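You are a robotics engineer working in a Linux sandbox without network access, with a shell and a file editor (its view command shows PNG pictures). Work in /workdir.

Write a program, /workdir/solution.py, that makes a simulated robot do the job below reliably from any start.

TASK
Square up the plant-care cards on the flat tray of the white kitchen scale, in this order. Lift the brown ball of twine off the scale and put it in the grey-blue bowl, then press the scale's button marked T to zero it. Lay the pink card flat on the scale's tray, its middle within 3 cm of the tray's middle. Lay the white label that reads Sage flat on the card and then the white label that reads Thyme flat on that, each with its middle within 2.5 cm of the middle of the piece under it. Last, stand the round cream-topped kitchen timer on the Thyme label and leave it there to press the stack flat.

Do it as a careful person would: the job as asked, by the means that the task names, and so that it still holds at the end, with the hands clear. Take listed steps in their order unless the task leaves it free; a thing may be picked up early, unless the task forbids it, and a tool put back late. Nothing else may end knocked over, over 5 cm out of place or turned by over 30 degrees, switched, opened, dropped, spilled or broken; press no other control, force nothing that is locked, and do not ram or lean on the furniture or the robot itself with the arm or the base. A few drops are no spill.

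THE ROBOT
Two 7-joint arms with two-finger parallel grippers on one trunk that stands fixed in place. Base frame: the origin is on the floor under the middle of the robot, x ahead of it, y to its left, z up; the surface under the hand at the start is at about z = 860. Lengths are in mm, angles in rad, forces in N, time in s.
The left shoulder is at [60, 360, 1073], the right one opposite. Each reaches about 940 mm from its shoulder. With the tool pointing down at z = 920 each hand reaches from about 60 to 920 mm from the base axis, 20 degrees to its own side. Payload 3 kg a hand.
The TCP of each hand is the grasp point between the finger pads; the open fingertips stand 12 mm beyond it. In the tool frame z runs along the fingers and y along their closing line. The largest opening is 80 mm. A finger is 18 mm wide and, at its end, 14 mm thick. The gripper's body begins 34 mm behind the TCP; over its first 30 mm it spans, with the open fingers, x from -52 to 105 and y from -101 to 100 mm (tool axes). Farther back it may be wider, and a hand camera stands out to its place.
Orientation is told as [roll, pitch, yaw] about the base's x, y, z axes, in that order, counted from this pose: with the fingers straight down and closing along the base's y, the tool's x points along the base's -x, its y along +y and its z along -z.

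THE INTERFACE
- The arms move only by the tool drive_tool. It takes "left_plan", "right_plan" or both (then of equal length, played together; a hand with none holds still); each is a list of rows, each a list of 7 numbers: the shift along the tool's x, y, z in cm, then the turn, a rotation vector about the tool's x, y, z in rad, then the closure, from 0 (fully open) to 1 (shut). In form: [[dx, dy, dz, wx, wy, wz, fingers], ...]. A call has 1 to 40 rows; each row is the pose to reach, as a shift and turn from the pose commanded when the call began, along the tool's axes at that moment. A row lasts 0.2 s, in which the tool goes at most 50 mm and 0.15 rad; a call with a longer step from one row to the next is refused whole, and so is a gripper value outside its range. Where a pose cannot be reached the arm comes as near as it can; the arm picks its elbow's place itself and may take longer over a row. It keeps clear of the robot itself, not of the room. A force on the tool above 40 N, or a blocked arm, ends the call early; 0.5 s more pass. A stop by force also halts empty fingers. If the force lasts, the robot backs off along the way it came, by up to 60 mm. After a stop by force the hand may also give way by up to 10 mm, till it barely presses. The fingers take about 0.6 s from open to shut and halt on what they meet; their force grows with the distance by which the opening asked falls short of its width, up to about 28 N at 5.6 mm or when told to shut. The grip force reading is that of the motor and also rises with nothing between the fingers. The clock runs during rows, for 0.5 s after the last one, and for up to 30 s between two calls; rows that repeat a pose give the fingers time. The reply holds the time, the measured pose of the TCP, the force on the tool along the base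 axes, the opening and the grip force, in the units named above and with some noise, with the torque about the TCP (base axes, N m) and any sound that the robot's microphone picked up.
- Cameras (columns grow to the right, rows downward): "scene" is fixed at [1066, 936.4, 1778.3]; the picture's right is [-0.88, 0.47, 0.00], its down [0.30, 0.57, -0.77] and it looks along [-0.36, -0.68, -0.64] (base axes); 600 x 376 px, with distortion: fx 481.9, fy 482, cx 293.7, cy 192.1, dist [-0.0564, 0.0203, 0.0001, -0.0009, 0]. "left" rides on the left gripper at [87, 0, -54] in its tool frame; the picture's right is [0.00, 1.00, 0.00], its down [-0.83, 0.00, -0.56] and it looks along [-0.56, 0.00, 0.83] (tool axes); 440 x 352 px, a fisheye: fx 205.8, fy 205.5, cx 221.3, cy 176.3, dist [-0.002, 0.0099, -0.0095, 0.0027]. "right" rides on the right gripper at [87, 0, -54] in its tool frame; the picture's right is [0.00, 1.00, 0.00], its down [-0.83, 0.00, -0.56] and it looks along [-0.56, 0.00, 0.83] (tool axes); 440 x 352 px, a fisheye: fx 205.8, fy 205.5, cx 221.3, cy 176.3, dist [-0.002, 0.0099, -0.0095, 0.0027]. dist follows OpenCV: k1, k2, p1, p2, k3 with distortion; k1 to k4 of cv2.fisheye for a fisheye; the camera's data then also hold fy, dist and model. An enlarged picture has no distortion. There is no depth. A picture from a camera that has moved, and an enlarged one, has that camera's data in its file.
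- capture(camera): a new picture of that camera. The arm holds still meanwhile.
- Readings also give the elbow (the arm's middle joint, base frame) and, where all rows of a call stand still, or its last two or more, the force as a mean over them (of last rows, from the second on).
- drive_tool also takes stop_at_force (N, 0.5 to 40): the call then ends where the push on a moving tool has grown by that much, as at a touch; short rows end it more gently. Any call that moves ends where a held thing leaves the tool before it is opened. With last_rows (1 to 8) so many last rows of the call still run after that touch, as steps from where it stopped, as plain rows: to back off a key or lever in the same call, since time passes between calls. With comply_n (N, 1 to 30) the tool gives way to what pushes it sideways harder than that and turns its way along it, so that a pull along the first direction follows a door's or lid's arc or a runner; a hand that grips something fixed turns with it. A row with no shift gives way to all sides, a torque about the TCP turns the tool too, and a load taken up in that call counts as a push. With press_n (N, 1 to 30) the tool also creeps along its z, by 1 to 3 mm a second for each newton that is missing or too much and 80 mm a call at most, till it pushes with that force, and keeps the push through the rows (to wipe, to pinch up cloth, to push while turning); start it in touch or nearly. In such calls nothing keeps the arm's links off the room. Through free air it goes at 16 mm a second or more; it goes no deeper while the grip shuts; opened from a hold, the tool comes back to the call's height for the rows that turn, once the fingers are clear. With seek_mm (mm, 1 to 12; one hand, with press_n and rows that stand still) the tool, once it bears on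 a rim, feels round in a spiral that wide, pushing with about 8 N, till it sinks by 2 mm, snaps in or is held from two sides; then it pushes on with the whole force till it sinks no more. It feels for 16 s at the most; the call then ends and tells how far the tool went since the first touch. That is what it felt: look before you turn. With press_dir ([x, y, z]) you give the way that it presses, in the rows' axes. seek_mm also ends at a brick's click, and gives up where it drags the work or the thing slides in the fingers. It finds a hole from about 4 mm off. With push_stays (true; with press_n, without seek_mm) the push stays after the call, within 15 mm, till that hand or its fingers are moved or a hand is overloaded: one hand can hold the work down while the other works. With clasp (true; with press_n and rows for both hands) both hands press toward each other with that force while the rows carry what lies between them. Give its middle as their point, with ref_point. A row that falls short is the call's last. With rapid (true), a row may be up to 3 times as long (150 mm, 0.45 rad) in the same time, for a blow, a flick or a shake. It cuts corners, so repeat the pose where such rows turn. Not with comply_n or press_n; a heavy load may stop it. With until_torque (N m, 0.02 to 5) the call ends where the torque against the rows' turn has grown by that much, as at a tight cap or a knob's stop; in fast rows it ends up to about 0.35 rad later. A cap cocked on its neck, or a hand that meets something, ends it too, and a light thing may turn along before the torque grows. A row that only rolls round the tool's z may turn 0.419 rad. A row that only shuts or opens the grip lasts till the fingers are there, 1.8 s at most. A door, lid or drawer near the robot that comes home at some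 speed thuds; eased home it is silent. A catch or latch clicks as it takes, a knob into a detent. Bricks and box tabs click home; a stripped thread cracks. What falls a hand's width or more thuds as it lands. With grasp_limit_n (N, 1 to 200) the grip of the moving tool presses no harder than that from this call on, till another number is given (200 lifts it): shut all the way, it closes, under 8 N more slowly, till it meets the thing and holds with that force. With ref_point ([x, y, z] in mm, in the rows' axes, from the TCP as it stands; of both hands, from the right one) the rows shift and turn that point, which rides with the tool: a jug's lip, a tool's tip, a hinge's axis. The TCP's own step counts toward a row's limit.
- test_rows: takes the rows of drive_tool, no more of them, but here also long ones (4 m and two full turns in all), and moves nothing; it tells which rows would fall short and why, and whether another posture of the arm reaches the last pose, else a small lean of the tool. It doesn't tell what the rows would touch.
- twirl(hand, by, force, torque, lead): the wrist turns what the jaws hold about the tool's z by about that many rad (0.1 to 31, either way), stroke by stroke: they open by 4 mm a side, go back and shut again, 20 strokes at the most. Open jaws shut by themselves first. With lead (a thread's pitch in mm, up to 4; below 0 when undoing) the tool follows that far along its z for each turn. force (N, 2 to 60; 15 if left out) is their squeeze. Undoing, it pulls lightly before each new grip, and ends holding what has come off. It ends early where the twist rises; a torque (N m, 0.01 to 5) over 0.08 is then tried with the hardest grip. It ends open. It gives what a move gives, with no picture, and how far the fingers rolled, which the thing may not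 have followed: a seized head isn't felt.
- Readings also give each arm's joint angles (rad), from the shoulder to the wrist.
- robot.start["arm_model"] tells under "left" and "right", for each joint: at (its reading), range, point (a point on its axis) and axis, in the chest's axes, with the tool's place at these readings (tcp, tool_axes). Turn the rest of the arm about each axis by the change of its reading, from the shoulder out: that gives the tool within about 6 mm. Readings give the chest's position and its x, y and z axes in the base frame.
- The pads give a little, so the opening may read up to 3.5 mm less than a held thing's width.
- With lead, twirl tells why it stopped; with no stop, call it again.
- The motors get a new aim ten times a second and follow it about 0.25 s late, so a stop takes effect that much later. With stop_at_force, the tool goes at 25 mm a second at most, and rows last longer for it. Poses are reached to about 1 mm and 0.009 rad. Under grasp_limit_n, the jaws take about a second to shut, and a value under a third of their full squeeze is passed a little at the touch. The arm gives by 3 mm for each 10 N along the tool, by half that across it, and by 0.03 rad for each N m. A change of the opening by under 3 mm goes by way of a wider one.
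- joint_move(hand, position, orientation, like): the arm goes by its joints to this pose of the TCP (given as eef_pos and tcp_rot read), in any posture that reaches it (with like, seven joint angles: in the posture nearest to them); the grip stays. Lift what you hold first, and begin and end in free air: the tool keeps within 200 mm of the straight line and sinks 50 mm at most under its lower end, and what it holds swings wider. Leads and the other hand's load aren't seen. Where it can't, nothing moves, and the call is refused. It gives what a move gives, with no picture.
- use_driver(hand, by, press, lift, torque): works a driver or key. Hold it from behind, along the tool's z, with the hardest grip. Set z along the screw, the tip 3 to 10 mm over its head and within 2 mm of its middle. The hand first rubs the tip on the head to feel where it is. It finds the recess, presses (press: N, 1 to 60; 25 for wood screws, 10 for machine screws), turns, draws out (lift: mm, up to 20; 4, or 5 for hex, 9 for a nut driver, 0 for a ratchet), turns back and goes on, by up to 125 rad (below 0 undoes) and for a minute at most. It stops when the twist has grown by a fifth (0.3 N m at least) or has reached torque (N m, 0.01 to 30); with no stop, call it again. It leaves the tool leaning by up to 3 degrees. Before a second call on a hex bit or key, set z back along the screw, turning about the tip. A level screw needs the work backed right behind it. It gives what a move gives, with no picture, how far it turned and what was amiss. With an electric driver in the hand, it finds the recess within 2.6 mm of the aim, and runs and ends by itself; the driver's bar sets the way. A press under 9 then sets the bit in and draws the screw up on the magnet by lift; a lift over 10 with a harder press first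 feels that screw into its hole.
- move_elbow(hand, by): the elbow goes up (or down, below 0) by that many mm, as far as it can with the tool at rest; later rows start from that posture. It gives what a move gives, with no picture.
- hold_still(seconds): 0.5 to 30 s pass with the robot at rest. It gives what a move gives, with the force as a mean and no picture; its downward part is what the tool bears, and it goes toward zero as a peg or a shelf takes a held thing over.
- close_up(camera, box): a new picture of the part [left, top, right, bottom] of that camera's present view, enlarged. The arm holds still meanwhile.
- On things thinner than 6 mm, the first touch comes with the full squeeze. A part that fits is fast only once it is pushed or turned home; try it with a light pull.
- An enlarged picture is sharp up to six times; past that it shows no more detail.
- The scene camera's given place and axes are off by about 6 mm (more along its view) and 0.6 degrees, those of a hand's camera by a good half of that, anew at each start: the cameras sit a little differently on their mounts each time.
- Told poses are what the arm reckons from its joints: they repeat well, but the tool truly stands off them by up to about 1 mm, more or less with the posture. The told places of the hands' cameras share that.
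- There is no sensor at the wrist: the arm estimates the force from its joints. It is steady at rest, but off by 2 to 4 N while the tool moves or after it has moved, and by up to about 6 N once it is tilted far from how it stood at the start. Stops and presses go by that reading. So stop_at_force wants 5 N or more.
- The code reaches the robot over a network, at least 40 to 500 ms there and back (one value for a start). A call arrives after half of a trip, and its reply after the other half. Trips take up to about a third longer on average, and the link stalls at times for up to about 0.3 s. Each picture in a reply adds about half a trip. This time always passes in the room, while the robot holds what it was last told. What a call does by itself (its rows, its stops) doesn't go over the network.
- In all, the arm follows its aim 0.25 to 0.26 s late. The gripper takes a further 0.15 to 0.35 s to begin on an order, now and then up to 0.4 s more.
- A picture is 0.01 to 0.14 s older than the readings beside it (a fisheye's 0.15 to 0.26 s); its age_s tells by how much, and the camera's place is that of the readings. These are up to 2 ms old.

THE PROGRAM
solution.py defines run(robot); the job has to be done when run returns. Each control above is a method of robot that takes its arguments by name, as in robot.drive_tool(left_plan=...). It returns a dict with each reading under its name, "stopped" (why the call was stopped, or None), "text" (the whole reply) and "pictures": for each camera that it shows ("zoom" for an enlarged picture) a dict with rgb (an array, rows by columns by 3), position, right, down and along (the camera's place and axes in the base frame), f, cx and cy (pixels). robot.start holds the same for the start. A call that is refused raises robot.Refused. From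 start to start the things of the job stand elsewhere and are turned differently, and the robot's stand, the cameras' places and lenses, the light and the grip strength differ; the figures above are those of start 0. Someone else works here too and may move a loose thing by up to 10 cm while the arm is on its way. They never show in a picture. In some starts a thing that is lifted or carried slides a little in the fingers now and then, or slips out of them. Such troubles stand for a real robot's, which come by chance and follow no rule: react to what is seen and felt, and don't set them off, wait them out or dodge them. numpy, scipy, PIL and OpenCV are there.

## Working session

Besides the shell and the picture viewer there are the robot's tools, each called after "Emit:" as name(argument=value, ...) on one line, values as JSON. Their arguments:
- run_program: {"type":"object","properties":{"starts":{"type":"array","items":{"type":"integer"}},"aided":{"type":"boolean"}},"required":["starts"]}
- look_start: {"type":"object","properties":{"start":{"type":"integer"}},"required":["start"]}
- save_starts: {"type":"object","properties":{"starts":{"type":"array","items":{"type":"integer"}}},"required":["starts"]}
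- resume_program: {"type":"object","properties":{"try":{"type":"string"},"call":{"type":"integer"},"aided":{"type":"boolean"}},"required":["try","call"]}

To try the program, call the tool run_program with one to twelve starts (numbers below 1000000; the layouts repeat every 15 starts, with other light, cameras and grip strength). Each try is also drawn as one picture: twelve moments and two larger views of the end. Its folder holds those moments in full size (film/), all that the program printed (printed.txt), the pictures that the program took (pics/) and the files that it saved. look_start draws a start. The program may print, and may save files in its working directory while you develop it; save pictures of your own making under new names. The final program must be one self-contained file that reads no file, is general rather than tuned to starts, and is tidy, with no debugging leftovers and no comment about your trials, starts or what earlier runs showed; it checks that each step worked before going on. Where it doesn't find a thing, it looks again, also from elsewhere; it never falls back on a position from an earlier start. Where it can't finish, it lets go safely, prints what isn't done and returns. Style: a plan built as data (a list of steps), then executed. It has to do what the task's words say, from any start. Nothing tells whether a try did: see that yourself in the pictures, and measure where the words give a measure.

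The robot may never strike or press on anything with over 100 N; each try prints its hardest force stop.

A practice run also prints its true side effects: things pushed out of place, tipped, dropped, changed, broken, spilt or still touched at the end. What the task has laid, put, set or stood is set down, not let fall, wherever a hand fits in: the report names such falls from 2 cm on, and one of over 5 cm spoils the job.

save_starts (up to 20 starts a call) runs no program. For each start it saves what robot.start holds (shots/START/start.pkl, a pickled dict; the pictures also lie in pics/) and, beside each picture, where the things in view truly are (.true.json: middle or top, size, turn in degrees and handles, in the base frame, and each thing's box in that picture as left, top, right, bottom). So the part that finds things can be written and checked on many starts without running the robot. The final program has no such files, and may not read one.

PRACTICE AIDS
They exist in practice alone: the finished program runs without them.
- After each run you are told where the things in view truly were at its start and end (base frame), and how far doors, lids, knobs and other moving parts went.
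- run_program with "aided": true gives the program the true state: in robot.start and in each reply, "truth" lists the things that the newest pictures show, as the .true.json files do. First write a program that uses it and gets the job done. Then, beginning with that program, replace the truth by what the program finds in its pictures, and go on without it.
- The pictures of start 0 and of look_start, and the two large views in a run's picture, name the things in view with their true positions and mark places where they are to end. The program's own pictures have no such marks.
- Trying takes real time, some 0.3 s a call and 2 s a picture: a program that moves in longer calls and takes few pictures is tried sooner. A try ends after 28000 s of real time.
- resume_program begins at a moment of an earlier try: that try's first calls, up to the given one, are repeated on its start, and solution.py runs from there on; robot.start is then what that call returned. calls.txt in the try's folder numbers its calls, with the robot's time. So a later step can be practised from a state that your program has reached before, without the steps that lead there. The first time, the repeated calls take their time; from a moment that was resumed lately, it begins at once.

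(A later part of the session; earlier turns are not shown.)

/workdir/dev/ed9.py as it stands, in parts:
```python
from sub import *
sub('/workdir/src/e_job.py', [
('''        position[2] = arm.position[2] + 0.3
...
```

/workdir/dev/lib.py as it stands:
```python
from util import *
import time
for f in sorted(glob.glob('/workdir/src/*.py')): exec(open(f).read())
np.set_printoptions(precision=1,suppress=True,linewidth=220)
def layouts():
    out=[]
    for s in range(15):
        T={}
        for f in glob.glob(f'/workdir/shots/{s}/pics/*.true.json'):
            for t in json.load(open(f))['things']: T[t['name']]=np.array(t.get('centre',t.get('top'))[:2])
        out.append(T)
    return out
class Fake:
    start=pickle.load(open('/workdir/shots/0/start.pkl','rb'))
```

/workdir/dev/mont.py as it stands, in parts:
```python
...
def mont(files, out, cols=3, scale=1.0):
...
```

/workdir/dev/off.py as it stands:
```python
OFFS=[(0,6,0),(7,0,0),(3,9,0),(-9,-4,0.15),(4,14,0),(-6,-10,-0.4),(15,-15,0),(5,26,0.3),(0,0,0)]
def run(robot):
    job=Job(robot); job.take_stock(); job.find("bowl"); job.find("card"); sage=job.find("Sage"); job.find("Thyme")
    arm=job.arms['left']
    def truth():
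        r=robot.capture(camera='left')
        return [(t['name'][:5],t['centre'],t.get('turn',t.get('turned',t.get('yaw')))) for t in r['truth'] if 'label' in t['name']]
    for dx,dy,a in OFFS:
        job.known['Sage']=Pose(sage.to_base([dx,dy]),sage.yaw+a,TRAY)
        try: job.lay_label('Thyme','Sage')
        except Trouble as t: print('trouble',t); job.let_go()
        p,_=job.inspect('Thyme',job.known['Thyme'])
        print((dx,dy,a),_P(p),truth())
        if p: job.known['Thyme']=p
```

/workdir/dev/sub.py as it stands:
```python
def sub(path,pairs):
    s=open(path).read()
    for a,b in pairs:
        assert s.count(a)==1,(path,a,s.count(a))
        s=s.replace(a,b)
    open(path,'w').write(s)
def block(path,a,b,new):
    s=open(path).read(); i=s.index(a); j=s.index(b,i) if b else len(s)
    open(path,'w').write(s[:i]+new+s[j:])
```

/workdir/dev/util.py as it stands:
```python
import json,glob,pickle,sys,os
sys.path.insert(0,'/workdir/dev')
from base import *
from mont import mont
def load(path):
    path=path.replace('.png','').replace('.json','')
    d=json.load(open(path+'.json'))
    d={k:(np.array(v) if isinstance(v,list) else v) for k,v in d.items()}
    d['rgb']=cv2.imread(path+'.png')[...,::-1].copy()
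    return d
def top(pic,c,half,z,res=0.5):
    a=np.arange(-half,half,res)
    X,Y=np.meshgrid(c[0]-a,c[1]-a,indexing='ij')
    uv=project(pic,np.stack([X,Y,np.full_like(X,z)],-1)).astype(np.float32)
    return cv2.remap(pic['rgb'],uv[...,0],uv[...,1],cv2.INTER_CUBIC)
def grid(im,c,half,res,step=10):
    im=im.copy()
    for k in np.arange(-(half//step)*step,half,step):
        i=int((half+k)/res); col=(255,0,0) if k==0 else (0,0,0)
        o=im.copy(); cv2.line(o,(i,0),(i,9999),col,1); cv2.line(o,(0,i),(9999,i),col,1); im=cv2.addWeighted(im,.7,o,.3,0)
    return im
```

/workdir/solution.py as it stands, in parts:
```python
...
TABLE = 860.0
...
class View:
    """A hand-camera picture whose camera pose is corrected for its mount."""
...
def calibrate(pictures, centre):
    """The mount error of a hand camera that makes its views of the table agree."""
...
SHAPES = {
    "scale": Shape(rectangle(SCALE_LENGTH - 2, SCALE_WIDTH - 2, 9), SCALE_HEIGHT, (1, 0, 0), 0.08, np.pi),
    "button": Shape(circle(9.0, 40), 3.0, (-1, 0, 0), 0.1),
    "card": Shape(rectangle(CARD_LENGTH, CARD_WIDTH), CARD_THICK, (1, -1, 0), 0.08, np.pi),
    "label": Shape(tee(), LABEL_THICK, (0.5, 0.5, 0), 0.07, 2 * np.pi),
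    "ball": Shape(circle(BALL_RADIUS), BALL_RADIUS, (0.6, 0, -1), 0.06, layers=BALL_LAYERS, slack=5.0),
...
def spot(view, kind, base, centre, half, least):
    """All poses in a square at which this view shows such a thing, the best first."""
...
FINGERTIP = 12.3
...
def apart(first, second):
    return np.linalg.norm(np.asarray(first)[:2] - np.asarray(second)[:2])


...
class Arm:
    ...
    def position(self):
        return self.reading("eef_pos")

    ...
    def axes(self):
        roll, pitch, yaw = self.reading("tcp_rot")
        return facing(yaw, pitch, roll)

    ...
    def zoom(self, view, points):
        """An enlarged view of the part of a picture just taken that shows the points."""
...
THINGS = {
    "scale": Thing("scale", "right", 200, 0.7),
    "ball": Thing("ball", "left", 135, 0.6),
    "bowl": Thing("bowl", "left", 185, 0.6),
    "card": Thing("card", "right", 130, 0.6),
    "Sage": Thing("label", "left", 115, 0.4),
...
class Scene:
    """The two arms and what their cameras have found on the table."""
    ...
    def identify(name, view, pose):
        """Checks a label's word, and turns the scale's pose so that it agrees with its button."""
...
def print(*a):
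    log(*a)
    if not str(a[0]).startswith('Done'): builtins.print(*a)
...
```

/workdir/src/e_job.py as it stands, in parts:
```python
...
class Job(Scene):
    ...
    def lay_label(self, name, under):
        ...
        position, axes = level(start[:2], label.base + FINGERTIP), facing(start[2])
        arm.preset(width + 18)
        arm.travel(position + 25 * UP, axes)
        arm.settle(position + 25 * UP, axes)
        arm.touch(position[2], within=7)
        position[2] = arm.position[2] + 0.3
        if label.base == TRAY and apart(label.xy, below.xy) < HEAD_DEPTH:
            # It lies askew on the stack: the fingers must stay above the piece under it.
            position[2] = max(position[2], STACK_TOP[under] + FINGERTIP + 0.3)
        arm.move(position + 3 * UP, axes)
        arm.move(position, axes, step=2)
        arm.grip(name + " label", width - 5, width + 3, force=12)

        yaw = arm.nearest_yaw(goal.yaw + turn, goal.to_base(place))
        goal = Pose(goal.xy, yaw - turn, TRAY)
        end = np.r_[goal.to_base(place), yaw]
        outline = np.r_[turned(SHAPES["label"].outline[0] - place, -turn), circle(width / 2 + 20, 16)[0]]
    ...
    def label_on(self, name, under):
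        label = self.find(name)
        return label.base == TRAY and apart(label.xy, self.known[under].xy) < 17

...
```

Emit:
resume_program(try="025_start110", call=151, aided=true)

```text
start 110: the program ran to its end; ended at 763 s after 211 calls; force stops 0; side effects: none; picture: runs/027_start110/film.png
truly, at the start (base frame, mm): ball of twine middle [660.0, -60.0, 913.0], turned -90.0 degrees; soaking bowl middle [696.0, 177.0, 890.0], turned 16.0 degrees; kitchen scale tare button middle [554.0, -115.0, 879.0], slid to -0.0 (shut 0.0, open 2.0); index card middle [583.0, -267.0, 861.0], turned 0.0 degrees; kitchen scale pan top [658.0, -60.0, 878.0], turned -90.0 degrees; sage plant label middle [560.0, 121.0, 861.0], turned 0.0 degrees; thyme plant label middle [642.0, 455.0, 861.0], turned 0.0 degrees; kitchen timer middle [709.0, -266.0, 877.0], turned 146.0 degrees; dial middle [709.0, -266.0, 908.0], turned to 0.0 degrees (shut 0.0, open 355.0); kitchen scale middle [640.0, -60.0, 869.0], turned -90.0 degrees; mini pumpkin middle [861.0, -360.0, 893.0], turned -166.0 degrees
truly, at the end (base frame, mm): ball of twine middle [687.0, 180.0, 899.0], turned -71.0 degrees; soaking bowl middle [696.0, 177.0, 890.0], turned 16.0 degrees; kitchen scale tare button middle [554.0, -115.0, 879.0], slid to -0.0 (shut 0.0, open 2.0); index card middle [656.0, -60.0, 879.0], turned 2.0 degrees; kitchen scale pan top [658.0, -60.0, 878.0], turned -90.0 degrees; sage plant label middle [669.0, -45.0, 880.0], turned -88.0 degrees; thyme plant label middle [654.0, -59.0, 882.0], turned -88.0 degrees; kitchen timer middle [709.0, -266.0, 877.0], turned 146.0 degrees; kitchen scale middle [640.0, -60.0, 869.0], turned -90.0 degrees; dial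 middle [709.0, -266.0, 908.0], turned to 0.0 degrees (shut 0.0, open 355.0); mini pumpkin middle [910.0, -190.0, 893.0], turned -27.0 degrees; mini pumpkin middle [861.0, -360.0, 893.0], turned -166.0 degrees; mini pumpkin middle [980.0, -309.0, 892.0], turned -125.0 degrees
truly, parts that move: kitchen scale tare button slides from 0 (shut) to 2 (open) mm: -0 at the start, -0 to -0 on the way, -0 at the end; dial turns from 0 (shut) to 355 (open) degrees: 0 at the start, 0 to 0 on the way, 0 at the end; wire vine sprig turns from 0 (shut) to 80 (open) degrees: 0 at the start, 0 to 0 on the way, 0 at the end; wire vine sprig turns from 0 (shut) to 80 (open) degrees: 0 at the start, 0 to 0 on the way, 0 at the end; wire vine sprig turns from 0 (shut) to 80 (open) degrees: 0 at the start, 0 to 0 on the way, 0 at the end; wire vine sprig turns from 0 (shut) to 80 (open) degrees: 0 at the start, 0 to 0 on the way, 0 at the end; wire vine sprig turns from 0 (shut) to 80 (open) degrees: 0 at the start, 0 to 0 on the way, 0 at the end; wire vine sprig turns from 0 (shut) to 80 (open) degrees: 0 at the start, 0 to 0 on the way, 0 at the end
(0, 6, 0) (658.5,-53.7) yaw 361.8 base 878 s 0.77 [('sage ', [654.0, -59.0, 880.0], -88.0), ('thyme', [655.0, -53.0, 882.0], -88.0)]
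(7, 0, 0) (661.9,-59.1) yaw 1.8 base 878 s 1.00 [('sage ', [653.0, -59.0, 880.0], -88.0), ('thyme', [659.0, -58.0, 882.0], -88.0)]
(3, 9, 0) (658.8,-50.8) yaw 1.8 base 878 s 0.85 [('sage ', [654.0, -59.0, 880.0], -88.0), ('thyme', [656.0, -50.0, 882.0], -88.0)]
(-9, -4, 0.15) (646.2,-64.6) yaw 9.9 base 878 s 0.79 [('sage ', [654.0, -59.0, 880.0], -88.0), ('thyme', [644.0, -64.0, 882.0], -80.0)]
(4, 14, 0) (660.4,-45.5) yaw 2.1 base 878 s 0.81 [('sage ', [668.0, -44.0, 880.0], -88.0), ('thyme', [658.0, -45.0, 882.0], -88.0)]
(-6, -10, -0.4) (650.1,-68.5) yaw 339.0 base 878 s 0.93 [('sage ', [668.0, -44.0, 880.0], -88.0), ('thyme', [648.0, -67.0, 882.0], -111.0)]
(15, -15, 0) (670.6,-74.2) yaw 1.6 base 878 s 0.98 [('sage ', [669.0, -44.0, 880.0], -88.0), ('thyme', [668.0, -73.0, 882.0], -88.0)]
(5, 26, 0.3) (659.0,-34.2) yaw 19.3 base 878 s 0.76 [('sage ', [669.0, -45.0, 880.0], -88.0), ('thyme', [656.0, -34.0, 882.0], -71.0)]
(0, 0, 0) (656.7,-59.6) yaw 1.9 base 878 s 0.90 [('sage ', [669.0, -45.0, 880.0], -88.0), ('thyme', [654.0, -59.0, 882.0], -88.0)]
```

```bash
cd /workdir/dev && cat > ed10.py <<'EOF'
from sub import *
sub('/workdir/src/e_job.py', [
('STACK_TOP[under] + FINGERTIP + 0.3)', 'STACK_TOP[under] + FINGERTIP + 0.7)'),
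('apart(label.xy, self.known[under].xy) < 17', 'apart(label.xy, self.known[under].xy) < 19'),
])
EOF
python3 ed10.py; cd ..; dev/build.sh final; rm -rf src_v3; cp -r src src_v3; md5sum solution.py; awk 'length>112{print FILENAME": "FNR": "length}' solution.py
```

```text
1198 solution.py
f57d739bc4f13306702bf6515a4235de  solution.py
```

Emit:
run_program(starts=[112,113,114,115,116,117,118,119,120,121,122,123])

```text
start 112: the program ran to its end; ended at 445 s after 200 calls; force stops 0; side effects: none; picture: runs/028_start112/film.png
truly, at the start (base frame, mm): ball of twine middle [710.0, -60.0, 913.0], turned -90.0 degrees; soaking bowl middle [764.0, 165.0, 890.0], turned 148.0 degrees; kitchen scale tare button middle [604.0, -115.0, 879.0], slid to -0.0 (shut 0.0, open 2.0); index card middle [673.0, -292.0, 861.0], turned 0.0 degrees; kitchen scale pan top [708.0, -60.0, 878.0], turned -90.0 degrees; sage plant label middle [616.0, 239.0, 861.0], turned 0.0 degrees; thyme plant label middle [699.0, 457.0, 861.0], turned 0.0 degrees; kitchen timer middle [802.0, -217.0, 877.0], turned 34.0 degrees; kitchen scale middle [690.0, -60.0, 869.0], turned -90.0 degrees; dial middle [802.0, -217.0, 908.0], turned to 0.0 degrees (shut 0.0, open 355.0)
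truly, at the end (base frame, mm): ball of twine middle [756.0, 168.0, 899.0], turned -73.0 degrees; soaking bowl middle [764.0, 165.0, 890.0], turned 148.0 degrees; kitchen scale tare button middle [604.0, -115.0, 879.0], slid to -0.0 (shut 0.0, open 2.0); index card middle [705.0, -60.0, 879.0], turned 0.0 degrees; kitchen scale pan top [708.0, -60.0, 878.0], turned -90.0 degrees; sage plant label middle [705.0, -59.0, 880.0], turned -90.0 degrees; thyme plant label middle [706.0, -59.0, 882.0], turned -90.0 degrees; kitchen timer middle [720.0, -61.0, 900.0], turned 34.0 degrees; dial middle [720.0, -61.0, 931.0], turned to 0.0 degrees (shut 0.0, open 355.0); kitchen scale middle [690.0, -60.0, 869.0], turned -90.0 degrees
truly, parts that move: kitchen scale tare button slides from 0 (shut) to 2 (open) mm: -0 at the start, -0 to 1.4 on the way, -0 at the end; dial turns from 0 (shut) to 355 (open) degrees: 0 at the start, 0 to 0 on the way, 0 at the end; wire vine sprig turns from 0 (shut) to 80 (open) degrees: 0 at the start, 0 to 0 on the way, 0 at the end; wire vine sprig turns from 0 (shut) to 80 (open) degrees: 0 at the start, 0 to 0 on the way, 0 at the end; wire vine sprig turns from 0 (shut) to 80 (open) degrees: 0 at the start, 0 to 0 on the way, 0 at the end; wire vine sprig turns from 0 (shut) to 80 (open) degrees: 0 at the start, 0 to 0 on the way, 0 at the end; wire vine sprig turns from 0 (shut) to 80 (open) degrees: 0 at the start, 0 to 0 on the way, 0 at the end; wire vine sprig turns from 0 (shut) to 80 (open) degrees: 0 at the start, 0 to 0 on the way, 0 at the end
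Done: look over the table
Done: put the ball of twine in the bowl
Done: press T to zero the scale
Done: lay the card on the tray
Done: lay the Sage label on the card
Done: lay the Thyme label on the Sage label
Done: stand the timer on the Thyme label

start 113: the program ran to its end; ended at 413 s after 197 calls; force stops 0; side effects: none; picture: runs/028_start113/film.png
truly, at the start (base frame, mm): ball of twine middle [760.0, -60.0, 913.0], turned -90.0 degrees; soaking bowl middle [776.0, 278.0, 890.0], turned -89.0 degrees; kitchen scale tare button middle [654.0, -115.0, 879.0], slid to -0.0 (shut 0.0, open 2.0); index card middle [739.0, -311.0, 861.0], turned 0.0 degrees; kitchen scale pan top [758.0, -60.0, 878.0], turned -90.0 degrees; sage plant label middle [690.0, 120.0, 861.0], turned 0.0 degrees; thyme plant label middle [757.0, 454.0, 861.0], turned 0.0 degrees; kitchen timer middle [773.0, -210.0, 877.0], turned 39.0 degrees; dial middle [773.0, -210.0, 908.0], turned to 0.0 degrees (shut 0.0, open 355.0); kitchen scale middle [740.0, -60.0, 869.0], turned -90.0 degrees
truly, at the end (base frame, mm): ball of twine middle [756.0, 281.0, 899.0], turned -66.0 degrees; soaking bowl middle [776.0, 278.0, 890.0], turned -89.0 degrees; kitchen scale tare button middle [654.0, -115.0, 879.0], slid to -0.0 (shut 0.0, open 2.0); index card middle [758.0, -60.0, 879.0], turned -5.0 degrees; kitchen scale pan top [758.0, -60.0, 878.0], turned -90.0 degrees; sage plant label middle [757.0, -61.0, 880.0], turned -95.0 degrees; thyme plant label middle [759.0, -62.0, 882.0], turned -96.0 degrees; kitchen timer middle [772.0, -64.0, 900.0], turned 39.0 degrees
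truly, parts that move: kitchen scale tare button slides from 0 (shut) to 2 (open) mm: -0 at the start, -0 to 1.5 on the way, -0 at the end; dial turns from 0 (shut) to 355 (open) degrees: 0 at the start, 0 to 0.1 on the way, 0.1 at the end; wire vine sprig turns from 0 (shut) to 80 (open) degrees: 0 at the start, 0 to 0 on the way, 0 at the end; wire vine sprig turns from 0 (shut) to 80 (open) degrees: 0 at the start, 0 to 0 on the way, 0 at the end; wire vine sprig turns from 0 (shut) to 80 (open) degrees: 0 at the start, 0 to 0 on the way, 0 at the end; wire vine sprig turns from 0 (shut) to 80 (open) degrees: 0 at the start, 0 to 0 on the way, 0 at the end; wire vine sprig turns from 0 (shut) to 80 (open) degrees: 0 at the start, 0 to 0 on the way, 0 at the end; wire vine sprig turns from 0 (shut) to 80 (open) degrees: 0 at the start, 0 to 0 on the way, 0 at the end
Done: look over the table
Done: put the ball of twine in the bowl
Done: press T to zero the scale
Done: lay the card on the tray
Done: lay the Sage label on the card
Done: lay the Thyme label on the Sage label
Done: stand the timer on the Thyme label

start 114: the program ran to its end; ended at 379 s after 183 calls; force stops 0; side effects: none; picture: runs/028_start114/film.png
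truly, at the start (base frame, mm): ball of twine middle [660.0, -110.0, 913.0], turned -90.0 degrees; soaking bowl middle [727.0, 144.0, 890.0], turned -103.0 degrees; kitchen scale tare button middle [554.0, -165.0, 879.0], slid to -0.0 (shut 0.0, open 2.0); index card middle [584.0, -248.0, 861.0], turned 0.0 degrees; kitchen scale pan top [658.0, -110.0, 878.0], turned -90.0 degrees; sage plant label middle [545.0, 61.0, 861.0], turned 0.0 degrees; thyme plant label middle [596.0, 347.0, 861.0], turned 0.0 degrees; kitchen timer middle [741.0, -372.0, 877.0], turned -46.0 degrees; kitchen scale middle [640.0, -110.0, 869.0], turned -90.0 degrees; dial middle [741.0, -372.0, 908.0], turned to 0.0 degrees (shut 0.0, open 355.0)
truly, at the end (base frame, mm): ball of twine middle [717.0, 149.0, 899.0], turned -67.0 degrees; soaking bowl middle [727.0, 144.0, 890.0], turned -103.0 degrees; kitchen scale tare button middle [554.0, -165.0, 879.0], slid to -0.0 (shut 0.0, open 2.0); index card middle [656.0, -110.0, 879.0], turned -1.0 degrees; kitchen scale pan top [658.0, -110.0, 878.0], turned -90.0 degrees; sage plant label middle [657.0, -109.0, 880.0], turned 89.0 degrees; thyme plant label middle [659.0, -110.0, 882.0], turned 89.0 degrees; kitchen timer middle [647.0, -111.0, 900.0], turned -46.0 degrees; dial middle [647.0, -111.0, 931.0], turned to 0.0 degrees (shut 0.0, open 355.0); kitchen scale middle [640.0, -110.0, 869.0], turned -90.0 degrees; mini pumpkin middle [861.0, -410.0, 893.0], turned -166.0 degrees
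truly, parts that move: kitchen scale tare button slides from 0 (shut) to 2 (open) mm: -0 at the start, -0 to 1.5 on the way, -0 at the end; dial turns from 0 (shut) to 355 (open) degrees: 0 at the start, 0 to 0 on the way, 0 at the end; wire vine sprig turns from 0 (shut) to 80 (open) degrees: 0 at the start, 0 to 0 on the way, 0 at the end; wire vine sprig turns from 0 (shut) to 80 (open) degrees: 0 at the start, 0 to 0 on the way, 0 at the end; wire vine sprig turns from 0 (shut) to 80 (open) degrees: 0 at the start, 0 to 0 on the way, 0 at the end; wire vine sprig turns from 0 (shut) to 80 (open) degrees: 0 at the start, 0 to 0 on the way, 0 at the end; wire vine sprig turns from 0 (shut) to 80 (open) degrees: 0 at the start, 0 to 0 on the way, 0 at the end; wire vine sprig turns from 0 (shut) to 80 (open) degrees: 0 at the start, 0 to 0 on the way, 0 at the end
Done: look over the table
Done: put the ball of twine in the bowl
Done: press T to zero the scale
Done: lay the card on the tray
Done: lay the Sage label on the card
Done: lay the Thyme label on the Sage label
Done: stand the timer on the Thyme label

start 115: the program ran to its end; ended at 381 s after 194 calls; force stops 0; side effects: none; picture: runs/028_start115/film.png
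truly, at the start (base frame, mm): ball of twine middle [710.0, -60.0, 913.0], turned -90.0 degrees; soaking bowl middle [779.0, 245.0, 890.0], turned -39.0 degrees; kitchen scale tare button middle [604.0, -115.0, 879.0], slid to -0.0 (shut 0.0, open 2.0); index card middle [653.0, -319.0, 861.0], turned 0.0 degrees; kitchen scale pan top [708.0, -60.0, 878.0], turned -90.0 degrees; sage plant label middle [622.0, 97.0, 861.0], turned 0.0 degrees; thyme plant label middle [619.0, 372.0, 861.0], turned 0.0 degrees; kitchen timer middle [806.0, -238.0, 877.0], turned 22.0 degrees; kitchen scale middle [690.0, -60.0, 869.0], turned -90.0 degrees; dial middle [806.0, -238.0, 908.0], turned to 0.0 degrees (shut 0.0, open 355.0)
truly, at the end (base frame, mm): ball of twine middle [770.0, 247.0, 899.0], turned -66.0 degrees; soaking bowl middle [779.0, 245.0, 890.0], turned -39.0 degrees; kitchen scale tare button middle [604.0, -115.0, 879.0], slid to -0.0 (shut 0.0, open 2.0); index card middle [701.0, -60.0, 879.0], turned 1.0 degrees; kitchen scale pan top [708.0, -60.0, 878.0], turned -90.0 degrees; sage plant label middle [703.0, -60.0, 880.0], turned 92.0 degrees; thyme plant label middle [705.0, -60.0, 882.0], turned 92.0 degrees; kitchen timer middle [694.0, -60.0, 900.0], turned 22.0 degrees; dial middle [694.0, -60.0, 931.0], turned to 0.0 degrees (shut 0.0, open 355.0); kitchen scale middle [690.0, -60.0, 869.0], turned -90.0 degrees
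truly, parts that move: kitchen scale tare button slides from 0 (shut) to 2 (open) mm: -0 at the start, -0 to 1.5 on the way, -0 at the end; dial turns from 0 (shut) to 355 (open) degrees: 0 at the start, 0 to 0 on the way, 0 at the end; wire vine sprig turns from 0 (shut) to 80 (open) degrees: 0 at the start, 0 to 0 on the way, 0 at the end; wire vine sprig turns from 0 (shut) to 80 (open) degrees: 0 at the start, 0 to 0 on the way, 0 at the end; wire vine sprig turns from 0 (shut) to 80 (open) degrees: 0 at the start, 0 to 0 on the way, 0 at the end; wire vine sprig turns from 0 (shut) to 80 (open) degrees: 0 at the start, 0 to 0 on the way, 0 at the end; wire vine sprig turns from 0 (shut) to 80 (open) degrees: 0 at the start, 0 to 0 on the way, 0 at the end; wire vine sprig turns from 0 (shut) to 80 (open) degrees: 0 at the start, 0 to 0 on the way, 0 at the end
Done: look over the table
Done: put the ball of twine in the bowl
Done: press T to zero the scale
Done: lay the card on the tray
Done: lay the Sage label on the card
Done: lay the Thyme label on the Sage label
Done: stand the timer on the Thyme label

start 116: the program ran to its end; ended at 425 s after 195 calls; force stops 0; side effects: none; picture: runs/028_start116/film.png
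truly, at the start (base frame, mm): ball of twine middle [710.0, -60.0, 913.0], turned -90.0 degrees; soaking bowl middle [818.0, 180.0, 890.0], turned 165.0 degrees; kitchen scale tare button middle [604.0, -115.0, 879.0], slid to -0.0 (shut 0.0, open 2.0); index card middle [700.0, -196.0, 861.0], turned 0.0 degrees; kitchen scale pan top [708.0, -60.0, 878.0], turned -90.0 degrees; sage plant label middle [625.0, 102.0, 861.0], turned 0.0 degrees; thyme plant label middle [624.0, 270.0, 861.0], turned 0.0 degrees; kitchen timer middle [831.0, -219.0, 877.0], turned -29.0 degrees; dial middle [831.0, -219.0, 908.0], turned to 0.0 degrees (shut 0.0, open 355.0); kitchen scale middle [690.0, -60.0, 869.0], turned -90.0 degrees; mini pumpkin middle [911.0, -360.0, 893.0], turned -166.0 degrees
truly, at the end (base frame, mm): ball of twine middle [785.0, 184.0, 899.0], turned -71.0 degrees; soaking bowl middle [818.0, 180.0, 890.0], turned 165.0 degrees; kitchen scale tare button middle [604.0, -115.0, 879.0], slid to -0.0 (shut 0.0, open 2.0); index card middle [702.0, -62.0, 879.0], turned 2.0 degrees; kitchen scale pan top [708.0, -60.0, 878.0], turned -90.0 degrees; sage plant label middle [702.0, -62.0, 880.0], turned 92.0 degrees; thyme plant label middle [704.0, -64.0, 882.0], turned 92.0 degrees; kitchen timer middle [693.0, -66.0, 900.0], turned -29.0 degrees; dial middle [693.0, -66.0, 931.0], turned to 0.0 degrees (shut 0.0, open 355.0); kitchen scale middle [690.0, -60.0, 869.0], turned -90.0 degrees
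truly, parts that move: kitchen scale tare button slides from 0 (shut) to 2 (open) mm: -0 at the start, -0 to 1.5 on the way, -0 at the end; dial turns from 0 (shut) to 355 (open) degrees: 0 at the start, 0 to 0 on the way, 0 at the end; wire vine sprig turns from 0 (shut) to 80 (open) degrees: 0 at the start, 0 to 0 on the way, 0 at the end; wire vine sprig turns from 0 (shut) to 80 (open) degrees: 0 at the start, 0 to 0 on the way, 0 at the end; wire vine sprig turns from 0 (shut) to 80 (open) degrees: 0 at the start, 0 to 0 on the way, 0 at the end; wire vine sprig turns from 0 (shut) to 80 (open) degrees: 0 at the start, 0 to 0 on the way, 0 at the end; wire vine sprig turns from 0 (shut) to 80 (open) degrees: 0 at the start, 0 to 0 on the way, 0 at the end; wire vine sprig turns from 0 (shut) to 80 (open) degrees: 0 at the start, 0 to 0 on the way, 0 at the end
Done: look over the table
Done: put the ball of twine in the bowl
Done: press T to zero the scale
Done: lay the card on the tray
Done: lay the Sage label on the card
Done: lay the Thyme label on the Sage label
Done: stand the timer on the Thyme label

start 117: the program ran to its end; ended at 458 s after 215 calls; force stops 0; side effects: none; picture: runs/028_start117/film.png
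truly, at the start (base frame, mm): ball of twine middle [760.0, -10.0, 913.0], turned -90.0 degrees; soaking bowl middle [840.0, 180.0, 890.0], turned -90.0 degrees; kitchen scale tare button middle [654.0, -65.0, 879.0], slid to -0.0 (shut 0.0, open 2.0); index card middle [721.0, -177.0, 861.0], turned 0.0 degrees; kitchen scale pan top [758.0, -10.0, 878.0], turned -90.0 degrees; sage plant label middle [699.0, 289.0, 861.0], turned 0.0 degrees; thyme plant label middle [768.0, 379.0, 861.0], turned 0.0 degrees; kitchen timer middle [872.0, -172.0, 877.0], turned 135.0 degrees; dial middle [872.0, -172.0, 908.0], turned to 0.0 degrees (shut 0.0, open 355.0); kitchen scale middle [740.0, -10.0, 869.0], turned -90.0 degrees
truly, at the end (base frame, mm): ball of twine middle [832.0, 182.0, 899.0], turned -76.0 degrees; soaking bowl middle [840.0, 180.0, 890.0], turned -90.0 degrees; kitchen scale tare button middle [654.0, -65.0, 879.0], slid to -0.0 (shut 0.0, open 2.0); index card middle [749.0, -9.0, 879.0], turned -2.0 degrees; kitchen scale pan top [758.0, -10.0, 878.0], turned -90.0 degrees; sage plant label middle [751.0, -8.0, 880.0], turned 87.0 degrees; thyme plant label middle [751.0, -8.0, 882.0], turned 87.0 degrees; kitchen timer middle [740.0, -8.0, 900.0], turned 135.0 degrees
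truly, parts that move: kitchen scale tare button slides from 0 (shut) to 2 (open) mm: -0 at the start, -0 to 1.6 on the way, -0 at the end; dial turns from 0 (shut) to 355 (open) degrees: 0 at the start, 0 to 0 on the way, 0 at the end; wire vine sprig turns from 0 (shut) to 80 (open) degrees: 0 at the start, 0 to 0 on the way, 0 at the end; wire vine sprig turns from 0 (shut) to 80 (open) degrees: 0 at the start, 0 to 0 on the way, 0 at the end; wire vine sprig turns from 0 (shut) to 80 (open) degrees: 0 at the start, 0 to 0 on the way, 0 at the end; wire vine sprig turns from 0 (shut) to 80 (open) degrees: 0 at the start, 0 to 0 on the way, 0 at the end; wire vine sprig turns from 0 (shut) to 80 (open) degrees: 0 at the start, 0 to 0 on the way, 0 at the end; wire vine sprig turns from 0 (shut) to 80 (open) degrees: 0 at the start, 0 to 0 on the way, 0 at the end
Done: look over the table
Done: put the ball of twine in the bowl
Done: press T to zero the scale
Done: lay the card on the tray
Done: lay the Sage label on the card
Done: lay the Thyme label on the Sage label
Done: stand the timer on the Thyme label

start 118: the program ran to its end; ended at 403 s after 209 calls; force stops 0; side effects: none; picture: runs/028_start118/film.png
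truly, at the start (base frame, mm): ball of twine middle [710.0, -110.0, 913.0], turned -90.0 degrees; soaking bowl middle [798.0, 192.0, 890.0], turned -80.0 degrees; kitchen scale tare button middle [604.0, -165.0, 879.0], slid to -0.0 (shut 0.0, open 2.0); index card middle [635.0, -374.0, 861.0], turned 0.0 degrees; kitchen scale pan top [708.0, -110.0, 878.0], turned -90.0 degrees; sage plant label middle [598.0, 151.0, 861.0], turned 0.0 degrees; thyme plant label middle [622.0, 428.0, 861.0], turned 0.0 degrees; kitchen timer middle [767.0, -331.0, 877.0], turned -105.0 degrees; kitchen scale middle [690.0, -110.0, 869.0], turned -90.0 degrees; dial middle [767.0, -331.0, 908.0], turned to 0.0 degrees (shut 0.0, open 355.0)
truly, at the end (base frame, mm): ball of twine middle [784.0, 197.0, 899.0], turned -66.0 degrees; soaking bowl middle [798.0, 192.0, 890.0], turned -80.0 degrees; kitchen scale tare button middle [604.0, -165.0, 879.0], slid to -0.0 (shut 0.0, open 2.0); index card middle [708.0, -112.0, 879.0], turned -1.0 degrees; kitchen scale pan top [708.0, -110.0, 878.0], turned -90.0 degrees; sage plant label middle [709.0, -111.0, 880.0], turned -91.0 degrees; thyme plant label middle [711.0, -111.0, 882.0], turned -91.0 degrees; kitchen timer middle [724.0, -113.0, 900.0], turned -101.0 degrees; dial middle [724.0, -113.0, 931.0], turned to 0.0 degrees (shut 0.0, open 355.0); kitchen scale middle [690.0, -110.0, 869.0], turned -90.0 degrees
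truly, parts that move: kitchen scale tare button slides from 0 (shut) to 2 (open) mm: -0 at the start, -0 to 1.5 on the way, -0 at the end; dial turns from 0 (shut) to 355 (open) degrees: 0 at the start, 0 to 0 on the way, 0 at the end; wire vine sprig turns from 0 (shut) to 80 (open) degrees: 0 at the start, 0 to 0 on the way, 0 at the end; wire vine sprig turns from 0 (shut) to 80 (open) degrees: 0 at the start, 0 to 0 on the way, 0 at the end; wire vine sprig turns from 0 (shut) to 80 (open) degrees: 0 at the start, 0 to 0 on the way, 0 at the end; wire vine sprig turns from 0 (shut) to 80 (open) degrees: 0 at the start, 0 to 0 on the way, 0 at the end; wire vine sprig turns from 0 (shut) to 80 (open) degrees: 0 at the start, 0 to 0 on the way, 0 at the end; wire vine sprig turns from 0 (shut) to 80 (open) degrees: 0 at the start, 0 to 0 on the way, 0 at the end
Done: look over the table
Done: put the ball of twine in the bowl
Done: press T to zero the scale
Done: lay the card on the tray
Done: lay the Sage label on the card
Done: lay the Thyme label on the Sage label
While trying to stand the timer on the Thyme label: the timer is no longer where it was
Done: stand the timer on the Thyme label

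start 119: the program ran to its end; ended at 457 s after 203 calls; force stops 0; side effects: none; picture: runs/028_start119/film.png
truly, at the start (base frame, mm): ball of twine middle [660.0, -110.0, 913.0], turned -90.0 degrees; soaking bowl middle [745.0, 188.0, 890.0], turned -119.0 degrees; kitchen scale tare button middle [554.0, -165.0, 879.0], slid to -0.0 (shut 0.0, open 2.0); index card middle [627.0, -342.0, 861.0], turned 0.0 degrees; kitchen scale pan top [658.0, -110.0, 878.0], turned -90.0 degrees; sage plant label middle [590.0, 70.0, 861.0], turned 0.0 degrees; thyme plant label middle [564.0, 206.0, 861.0], turned 0.0 degrees; kitchen timer middle [755.0, -372.0, 877.0], turned 126.0 degrees; dial middle [755.0, -372.0, 908.0], turned to 0.0 degrees (shut 0.0, open 355.0); kitchen scale middle [640.0, -110.0, 869.0], turned -90.0 degrees; wire vine sprig middle [1041.0, 263.0, 1017.0], turned to 0.0 degrees (shut 0.0, open 80.0); wire vine sprig middle [1064.0, 232.0, 1026.0], turned to 0.0 degrees (shut 0.0, open 80.0); wire vine sprig middle [1073.0, 269.0, 1062.0], turned to 0.0 degrees (shut 0.0, open 80.0); wire vine sprig middle [1070.0, 263.0, 1042.0], turned to 0.0 degrees (shut 0.0, open 80.0); wire vine sprig middle [1057.0, 256.0, 992.0], turned to 0.0 degrees (shut 0.0, open 80.0)
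truly, at the end (base frame, mm): ball of twine middle [736.0, 191.0, 899.0], turned -66.0 degrees; soaking bowl middle [745.0, 188.0, 890.0], turned -119.0 degrees; kitchen scale tare button middle [554.0, -165.0, 879.0], slid to -0.0 (shut 0.0, open 2.0); index card middle [653.0, -111.0, 879.0], turned 5.0 degrees; kitchen scale pan top [658.0, -110.0, 878.0], turned -90.0 degrees; sage plant label middle [655.0, -111.0, 880.0], turned 95.0 degrees; thyme plant label middle [658.0, -114.0, 882.0], turned 112.0 degrees; kitchen timer middle [651.0, -119.0, 900.0], turned 126.0 degrees; dial middle [651.0, -119.0, 931.0], turned to 0.0 degrees (shut 0.0, open 355.0); kitchen scale middle [640.0, -110.0, 869.0], turned -90.0 degrees; mini pumpkin middle [861.0, -410.0, 893.0], turned -166.0 degrees
truly, parts that move: kitchen scale tare button slides from 0 (shut) to 2 (open) mm: -0 at the start, -0 to 1.5 on the way, -0 at the end; dial turns from 0 (shut) to 355 (open) degrees: 0 at the start, 0 to 0 on the way, 0 at the end; wire vine sprig turns from 0 (shut) to 80 (open) degrees: 0 at the start, 0 to 0 on the way, 0 at the end; wire vine sprig turns from 0 (shut) to 80 (open) degrees: 0 at the start, 0 to 0 on the way, 0 at the end; wire vine sprig turns from 0 (shut) to 80 (open) degrees: 0 at the start, 0 to 0 on the way, 0 at the end; wire vine sprig turns from 0 (shut) to 80 (open) degrees: 0 at the start, 0 to 0 on the way, 0 at the end; wire vine sprig turns from 0 (shut) to 80 (open) degrees: 0 at the start, 0 to 0 on the way, 0 at the end; wire vine sprig turns from 0 (shut) to 80 (open) degrees: 0 at the start, 0 to 0 on the way, 0 at the end
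Done: look over the table
Done: put the ball of twine in the bowl
Done: press T to zero the scale
Done: lay the card on the tray
Done: lay the Sage label on the card
Done: lay the Thyme label on the Sage label
Done: stand the timer on the Thyme label

start 120: the program ran to its end; ended at 485 s after 215 calls; force stops 0; side effects: none; picture: runs/028_start120/film.png
truly, at the start (base frame, mm): ball of twine middle [710.0, -60.0, 913.0], turned -90.0 degrees; soaking bowl middle [805.0, 149.0, 890.0], turned -165.0 degrees; kitchen scale tare button middle [604.0, -115.0, 879.0], slid to -0.0 (shut 0.0, open 2.0); index card middle [695.0, -253.0, 861.0], turned 0.0 degrees; kitchen scale pan top [708.0, -60.0, 878.0], turned -90.0 degrees; sage plant label middle [605.0, 100.0, 861.0], turned 0.0 degrees; thyme plant label middle [691.0, 334.0, 861.0], turned 0.0 degrees; kitchen timer middle [809.0, -301.0, 877.0], turned 170.0 degrees; kitchen scale middle [690.0, -60.0, 869.0], turned -90.0 degrees; dial middle [809.0, -301.0, 908.0], turned to 0.0 degrees (shut 0.0, open 355.0)
truly, at the end (base frame, mm): ball of twine middle [795.0, 154.0, 899.0], turned -73.0 degrees; soaking bowl middle [805.0, 149.0, 890.0], turned -165.0 degrees; kitchen scale tare button middle [604.0, -115.0, 879.0], slid to -0.0 (shut 0.0, open 2.0); index card middle [700.0, -60.0, 879.0], turned 1.0 degrees; kitchen scale pan top [708.0, -60.0, 878.0], turned -90.0 degrees; sage plant label middle [701.0, -60.0, 880.0], turned -89.0 degrees; thyme plant label middle [700.0, -61.0, 882.0], turned -89.0 degrees; kitchen timer middle [713.0, -60.0, 900.0], turned 170.0 degrees; dial middle [713.0, -60.0, 931.0], turned to 0.0 degrees (shut 0.0, open 355.0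); kitchen scale middle [690.0, -60.0, 869.0], turned -90.0 degrees
truly, parts that move: kitchen scale tare button slides from 0 (shut) to 2 (open) mm: -0 at the start, -0 to 2 on the way, -0 at the end; dial turns from 0 (shut) to 355 (open) degrees: 0 at the start, 0 to 0 on the way, 0 at the end; wire vine sprig turns from 0 (shut) to 80 (open) degrees: 0 at the start, 0 to 0 on the way, 0 at the end; wire vine sprig turns from 0 (shut) to 80 (open) degrees: 0 at the start, 0 to 0 on the way, 0 at the end; wire vine sprig turns from 0 (shut) to 80 (open) degrees: 0 at the start, 0 to 0 on the way, 0 at the end; wire vine sprig turns from 0 (shut) to 80 (open) degrees: 0 at the start, 0 to 0 on the way, 0 at the end; wire vine sprig turns from 0 (shut) to 80 (open) degrees: 0 at the start, 0 to 0 on the way, 0 at the end; wire vine sprig turns from 0 (shut) to 80 (open) degrees: 0 at the start, 0 to 0 on the way, 0 at the end
Done: look over the table
Done: put the ball of twine in the bowl
Done: press T to zero the scale
Done: lay the card on the tray
While trying to lay the Sage label on the card: the fingers missed the Sage label
Done: lay the Sage label on the card
Done: lay the Thyme label on the Sage label
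Done: stand the timer on the Thyme label

start 121: the program ran to its end; ended at 418 s after 202 calls; force stops 0; side effects: none; picture: runs/028_start121/film.png
truly, at the start (base frame, mm): ball of twine middle [710.0, -10.0, 913.0], turned -90.0 degrees; soaking bowl middle [799.0, 206.0, 890.0], turned 106.0 degrees; kitchen scale tare button middle [604.0, -65.0, 879.0], slid to -0.0 (shut 0.0, open 2.0); index card middle [699.0, -213.0, 861.0], turned 0.0 degrees; kitchen scale pan top [708.0, -10.0, 878.0], turned -90.0 degrees; sage plant label middle [624.0, 252.0, 861.0], turned 0.0 degrees; thyme plant label middle [679.0, 410.0, 861.0], turned 0.0 degrees; kitchen timer middle [808.0, -243.0, 877.0], turned -127.0 degrees; kitchen scale middle [690.0, -10.0, 869.0], turned -90.0 degrees; dial middle [808.0, -243.0, 908.0], turned to 0.0 degrees (shut 0.0, open 355.0)
truly, at the end (base frame, mm): ball of twine middle [791.0, 209.0, 899.0], turned -73.0 degrees; soaking bowl middle [799.0, 206.0, 890.0], turned 106.0 degrees; kitchen scale tare button middle [604.0, -65.0, 879.0], slid to -0.0 (shut 0.0, open 2.0); index card middle [707.0, -12.0, 879.0], turned -1.0 degrees; kitchen scale pan top [708.0, -10.0, 878.0], turned -90.0 degrees; sage plant label middle [708.0, -9.0, 880.0], turned -91.0 degrees; thyme plant label middle [707.0, -9.0, 882.0], turned -91.0 degrees; kitchen timer middle [721.0, -9.0, 900.0], turned -126.0 degrees
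truly, parts that move: kitchen scale tare button slides from 0 (shut) to 2 (open) mm: -0 at the start, -0 to 2 on the way, -0 at the end; dial turns from 0 (shut) to 355 (open) degrees: 0 at the start, 0 to 0 on the way, 0 at the end; wire vine sprig turns from 0 (shut) to 80 (open) degrees: 0 at the start, 0 to 0 on the way, 0 at the end; wire vine sprig turns from 0 (shut) to 80 (open) degrees: 0 at the start, 0 to 0 on the way, 0 at the end; wire vine sprig turns from 0 (shut) to 80 (open) degrees: 0 at the start, 0 to 0 on the way, 0 at the end; wire vine sprig turns from 0 (shut) to 80 (open) degrees: 0 at the start, 0 to 0 on the way, 0 at the end; wire vine sprig turns from 0 (shut) to 80 (open) degrees: 0 at the start, 0 to 0 on the way, 0 at the end; wire vine sprig turns from 0 (shut) to 80 (open) degrees: 0 at the start, 0 to 0 on the way, 0 at the end
Done: look over the table
Done: put the ball of twine in the bowl
Done: press T to zero the scale
Done: lay the card on the tray
Done: lay the Sage label on the card
Done: lay the Thyme label on the Sage label
Done: stand the timer on the Thyme label

start 122: the program ran to its end; ended at 411 s after 216 calls; force stops 0; side effects: none; picture: runs/028_start122/film.png
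truly, at the start (base frame, mm): ball of twine middle [710.0, -10.0, 913.0], turned -90.0 degrees; soaking bowl middle [787.0, 211.0, 890.0], turned 66.0 degrees; kitchen scale tare button middle [604.0, -65.0, 879.0], slid to -0.0 (shut 0.0, open 2.0); index card middle [615.0, -264.0, 861.0], turned 0.0 degrees; kitchen scale pan top [708.0, -10.0, 878.0], turned -90.0 degrees; sage plant label middle [602.0, 251.0, 861.0], turned 0.0 degrees; thyme plant label middle [657.0, 429.0, 861.0], turned 0.0 degrees; kitchen timer middle [718.0, -145.0, 877.0], turned 173.0 degrees; dial middle [718.0, -145.0, 908.0], turned to 0.0 degrees (shut 0.0, open 355.0); kitchen scale middle [690.0, -10.0, 869.0], turned -90.0 degrees
truly, at the end (base frame, mm): ball of twine middle [778.0, 213.0, 899.0], turned -72.0 degrees; soaking bowl middle [787.0, 211.0, 890.0], turned 66.0 degrees; kitchen scale tare button middle [604.0, -65.0, 879.0], slid to -0.0 (shut 0.0, open 2.0); index card middle [705.0, -10.0, 879.0], turned 2.0 degrees; kitchen scale pan top [708.0, -10.0, 878.0], turned -90.0 degrees; sage plant label middle [704.0, -9.0, 880.0], turned -88.0 degrees; thyme plant label middle [705.0, -9.0, 882.0], turned -88.0 degrees; kitchen timer middle [719.0, -7.0, 900.0], turned 173.0 degrees
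truly, parts that move: kitchen scale tare button slides from 0 (shut) to 2 (open) mm: -0 at the start, -0 to 2 on the way, -0 at the end; dial turns from 0 (shut) to 355 (open) degrees: 0 at the start, 0 to 0 on the way, 0 at the end; wire vine sprig turns from 0 (shut) to 80 (open) degrees: 0 at the start, 0 to 0 on the way, 0 at the end; wire vine sprig turns from 0 (shut) to 80 (open) degrees: 0 at the start, 0 to 0 on the way, 0 at the end; wire vine sprig turns from 0 (shut) to 80 (open) degrees: 0 at the start, 0 to 0 on the way, 0 at the end; wire vine sprig turns from 0 (shut) to 80 (open) degrees: 0 at the start, 0 to 0 on the way, 0 at the end; wire vine sprig turns from 0 (shut) to 80 (open) degrees: 0 at the start, 0 to 0 on the way, 0 at the end; wire vine sprig turns from 0 (shut) to 80 (open) degrees: 0 at the start, 0 to 0 on the way, 0 at the end
Done: look over the table
Done: put the ball of twine in the bowl
Done: press T to zero the scale
Done: lay the card on the tray
While trying to lay the Sage label on the card: the fingers missed the Sage label
Done: lay the Sage label on the card
Done: lay the Thyme label on the Sage label
Done: stand the timer on the Thyme label

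start 123: the program ran to its end; ended at 455 s after 211 calls; force stops 0; side effects: none; picture: runs/028_start123/film.png
truly, at the start (base frame, mm): ball of twine middle [710.0, -60.0, 913.0], turned -90.0 degrees; soaking bowl middle [799.0, 162.0, 890.0], turned 169.0 degrees; kitchen scale tare button middle [604.0, -115.0, 879.0], slid to -0.0 (shut 0.0, open 2.0); index card middle [633.0, -314.0, 861.0], turned 0.0 degrees; kitchen scale pan top [708.0, -60.0, 878.0], turned -90.0 degrees; sage plant label middle [624.0, 109.0, 861.0], turned 0.0 degrees; thyme plant label middle [676.0, 427.0, 861.0], turned 0.0 degrees; kitchen timer middle [787.0, -213.0, 877.0], turned 92.0 degrees; kitchen scale middle [690.0, -60.0, 869.0], turned -90.0 degrees; dial middle [787.0, -213.0, 908.0], turned to 0.0 degrees (shut 0.0, open 355.0)
truly, at the end (base frame, mm): ball of twine middle [789.0, 165.0, 899.0], turned -76.0 degrees; soaking bowl middle [799.0, 162.0, 890.0], turned 169.0 degrees; kitchen scale tare button middle [604.0, -115.0, 879.0], slid to -0.0 (shut 0.0, open 2.0); index card middle [706.0, -60.0, 879.0], turned -1.0 degrees; kitchen scale pan top [708.0, -60.0, 878.0], turned -90.0 degrees; sage plant label middle [706.0, -61.0, 880.0], turned -90.0 degrees; thyme plant label middle [705.0, -61.0, 882.0], turned -91.0 degrees; kitchen timer middle [718.0, -60.0, 900.0], turned 92.0 degrees; dial middle [718.0, -60.0, 931.0], turned to 0.0 degrees (shut 0.0, open 355.0); kitchen scale middle [690.0, -60.0, 869.0], turned -90.0 degrees
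truly, parts that move: kitchen scale tare button slides from 0 (shut) to 2 (open) mm: -0 at the start, -0 to 1.5 on the way, -0 at the end; dial turns from 0 (shut) to 355 (open) degrees: 0 at the start, 0 to 0 on the way, 0 at the end; wire vine sprig turns from 0 (shut) to 80 (open) degrees: 0 at the start, 0 to 0 on the way, 0 at the end; wire vine sprig turns from 0 (shut) to 80 (open) degrees: 0 at the start, 0 to 0 on the way, 0 at the end; wire vine sprig turns from 0 (shut) to 80 (open) degrees: 0 at the start, 0 to 0 on the way, 0 at the end; wire vine sprig turns from 0 (shut) to 80 (open) degrees: 0 at the start, 0 to 0 on the way, 0 at the end; wire vine sprig turns from 0 (shut) to 80 (open) degrees: 0 at the start, 0 to 0 on the way, 0 at the end; wire vine sprig turns from 0 (shut) to 80 (open) degrees: 0 at the start, 0 to 0 on the way, 0 at the end
Done: look over the table
Done: put the ball of twine in the bowl
Done: press T to zero the scale
Done: lay the card on the tray
Done: lay the Sage label on the card
While trying to lay the Thyme label on the Sage label: the fingers missed the Thyme label
Done: lay the Thyme label on the Sage label
Done: stand the timer on the Thyme label
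```

```bash
cd /workdir/dev; cat > tmoved.py <<'EOF'
from lib import *
for s,name in ((118,'timer'),(120,'Sage'),(122,'Sage'),(123,'Thyme'),(116,'bowl')):
    d=f'/workdir/runs/028_start{s}'; th=THINGS[name]; h=th.hand; sg=1 if h=='left' else -1
    m=calibrate([load(f) for f in sorted(glob.glob(d+f'/pics/*_{h}.png')) if not f.endswith(f'000_{h}.png')][:6],(680,sg*240))
    allp=sorted(glob.glob(d+'/pics/*.png')); out=[]
    for k,f in enumerate(allp):
        if 'zoom' in f and h in allp[k-1][-12:]:
            v=View(load(f),m); c=v.position[:2]+v.axes[:2,2]*(TABLE+SHAPES[th.kind].height/2-v.position[2])/v.axes[2,2]
            for p in spot(v,th.kind,TABLE,c,30,0.7)[:1]:
                if Scene.identify(name,v,p): out.append(f"{f[-12:-9]}:({p.xy[0]:.0f},{p.xy[1]:.0f})")
    print(s,name,*out)
fs=[sorted(glob.glob(f'/workdir/runs/028_start{s}/pics/*zoom.png'))[-1] for s in range(112,124)]
mont([cv2.resize(cv2.imread(f),(210,190)) for f in fs],'ends028.png',6,1)
EOF
python3 tmoved.py; cd ..; md5sum solution.py runs/028_start112/solution.py; cat runs/028_*/printed.txt | grep -v ^Done
```

```text
118 timer 091:(767,-330) 204:(767,-330) 213:(716,-340) 222:(716,-340) 225:(715,-340)
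120 Sage 158:(605,101) 178:(664,172) 187:(664,172)
122 Sage 157:(602,251) 172:(641,163) 181:(641,164)
123 Thyme 186:(675,427) 203:(605,379) 210:(605,379)
116 bowl 069:(820,181)
f57d739bc4f13306702bf6515a4235de  solution.py
f57d739bc4f13306702bf6515a4235de  runs/028_start112/solution.py
While trying to stand the timer on the Thyme label: the timer is no longer where it was
While trying to lay the Sage label on the card: the fingers missed the Sage label
While trying to lay the Sage label on the card: the fingers missed the Sage label
While trying to lay the Thyme label on the Sage label: the fingers missed the Thyme label
```

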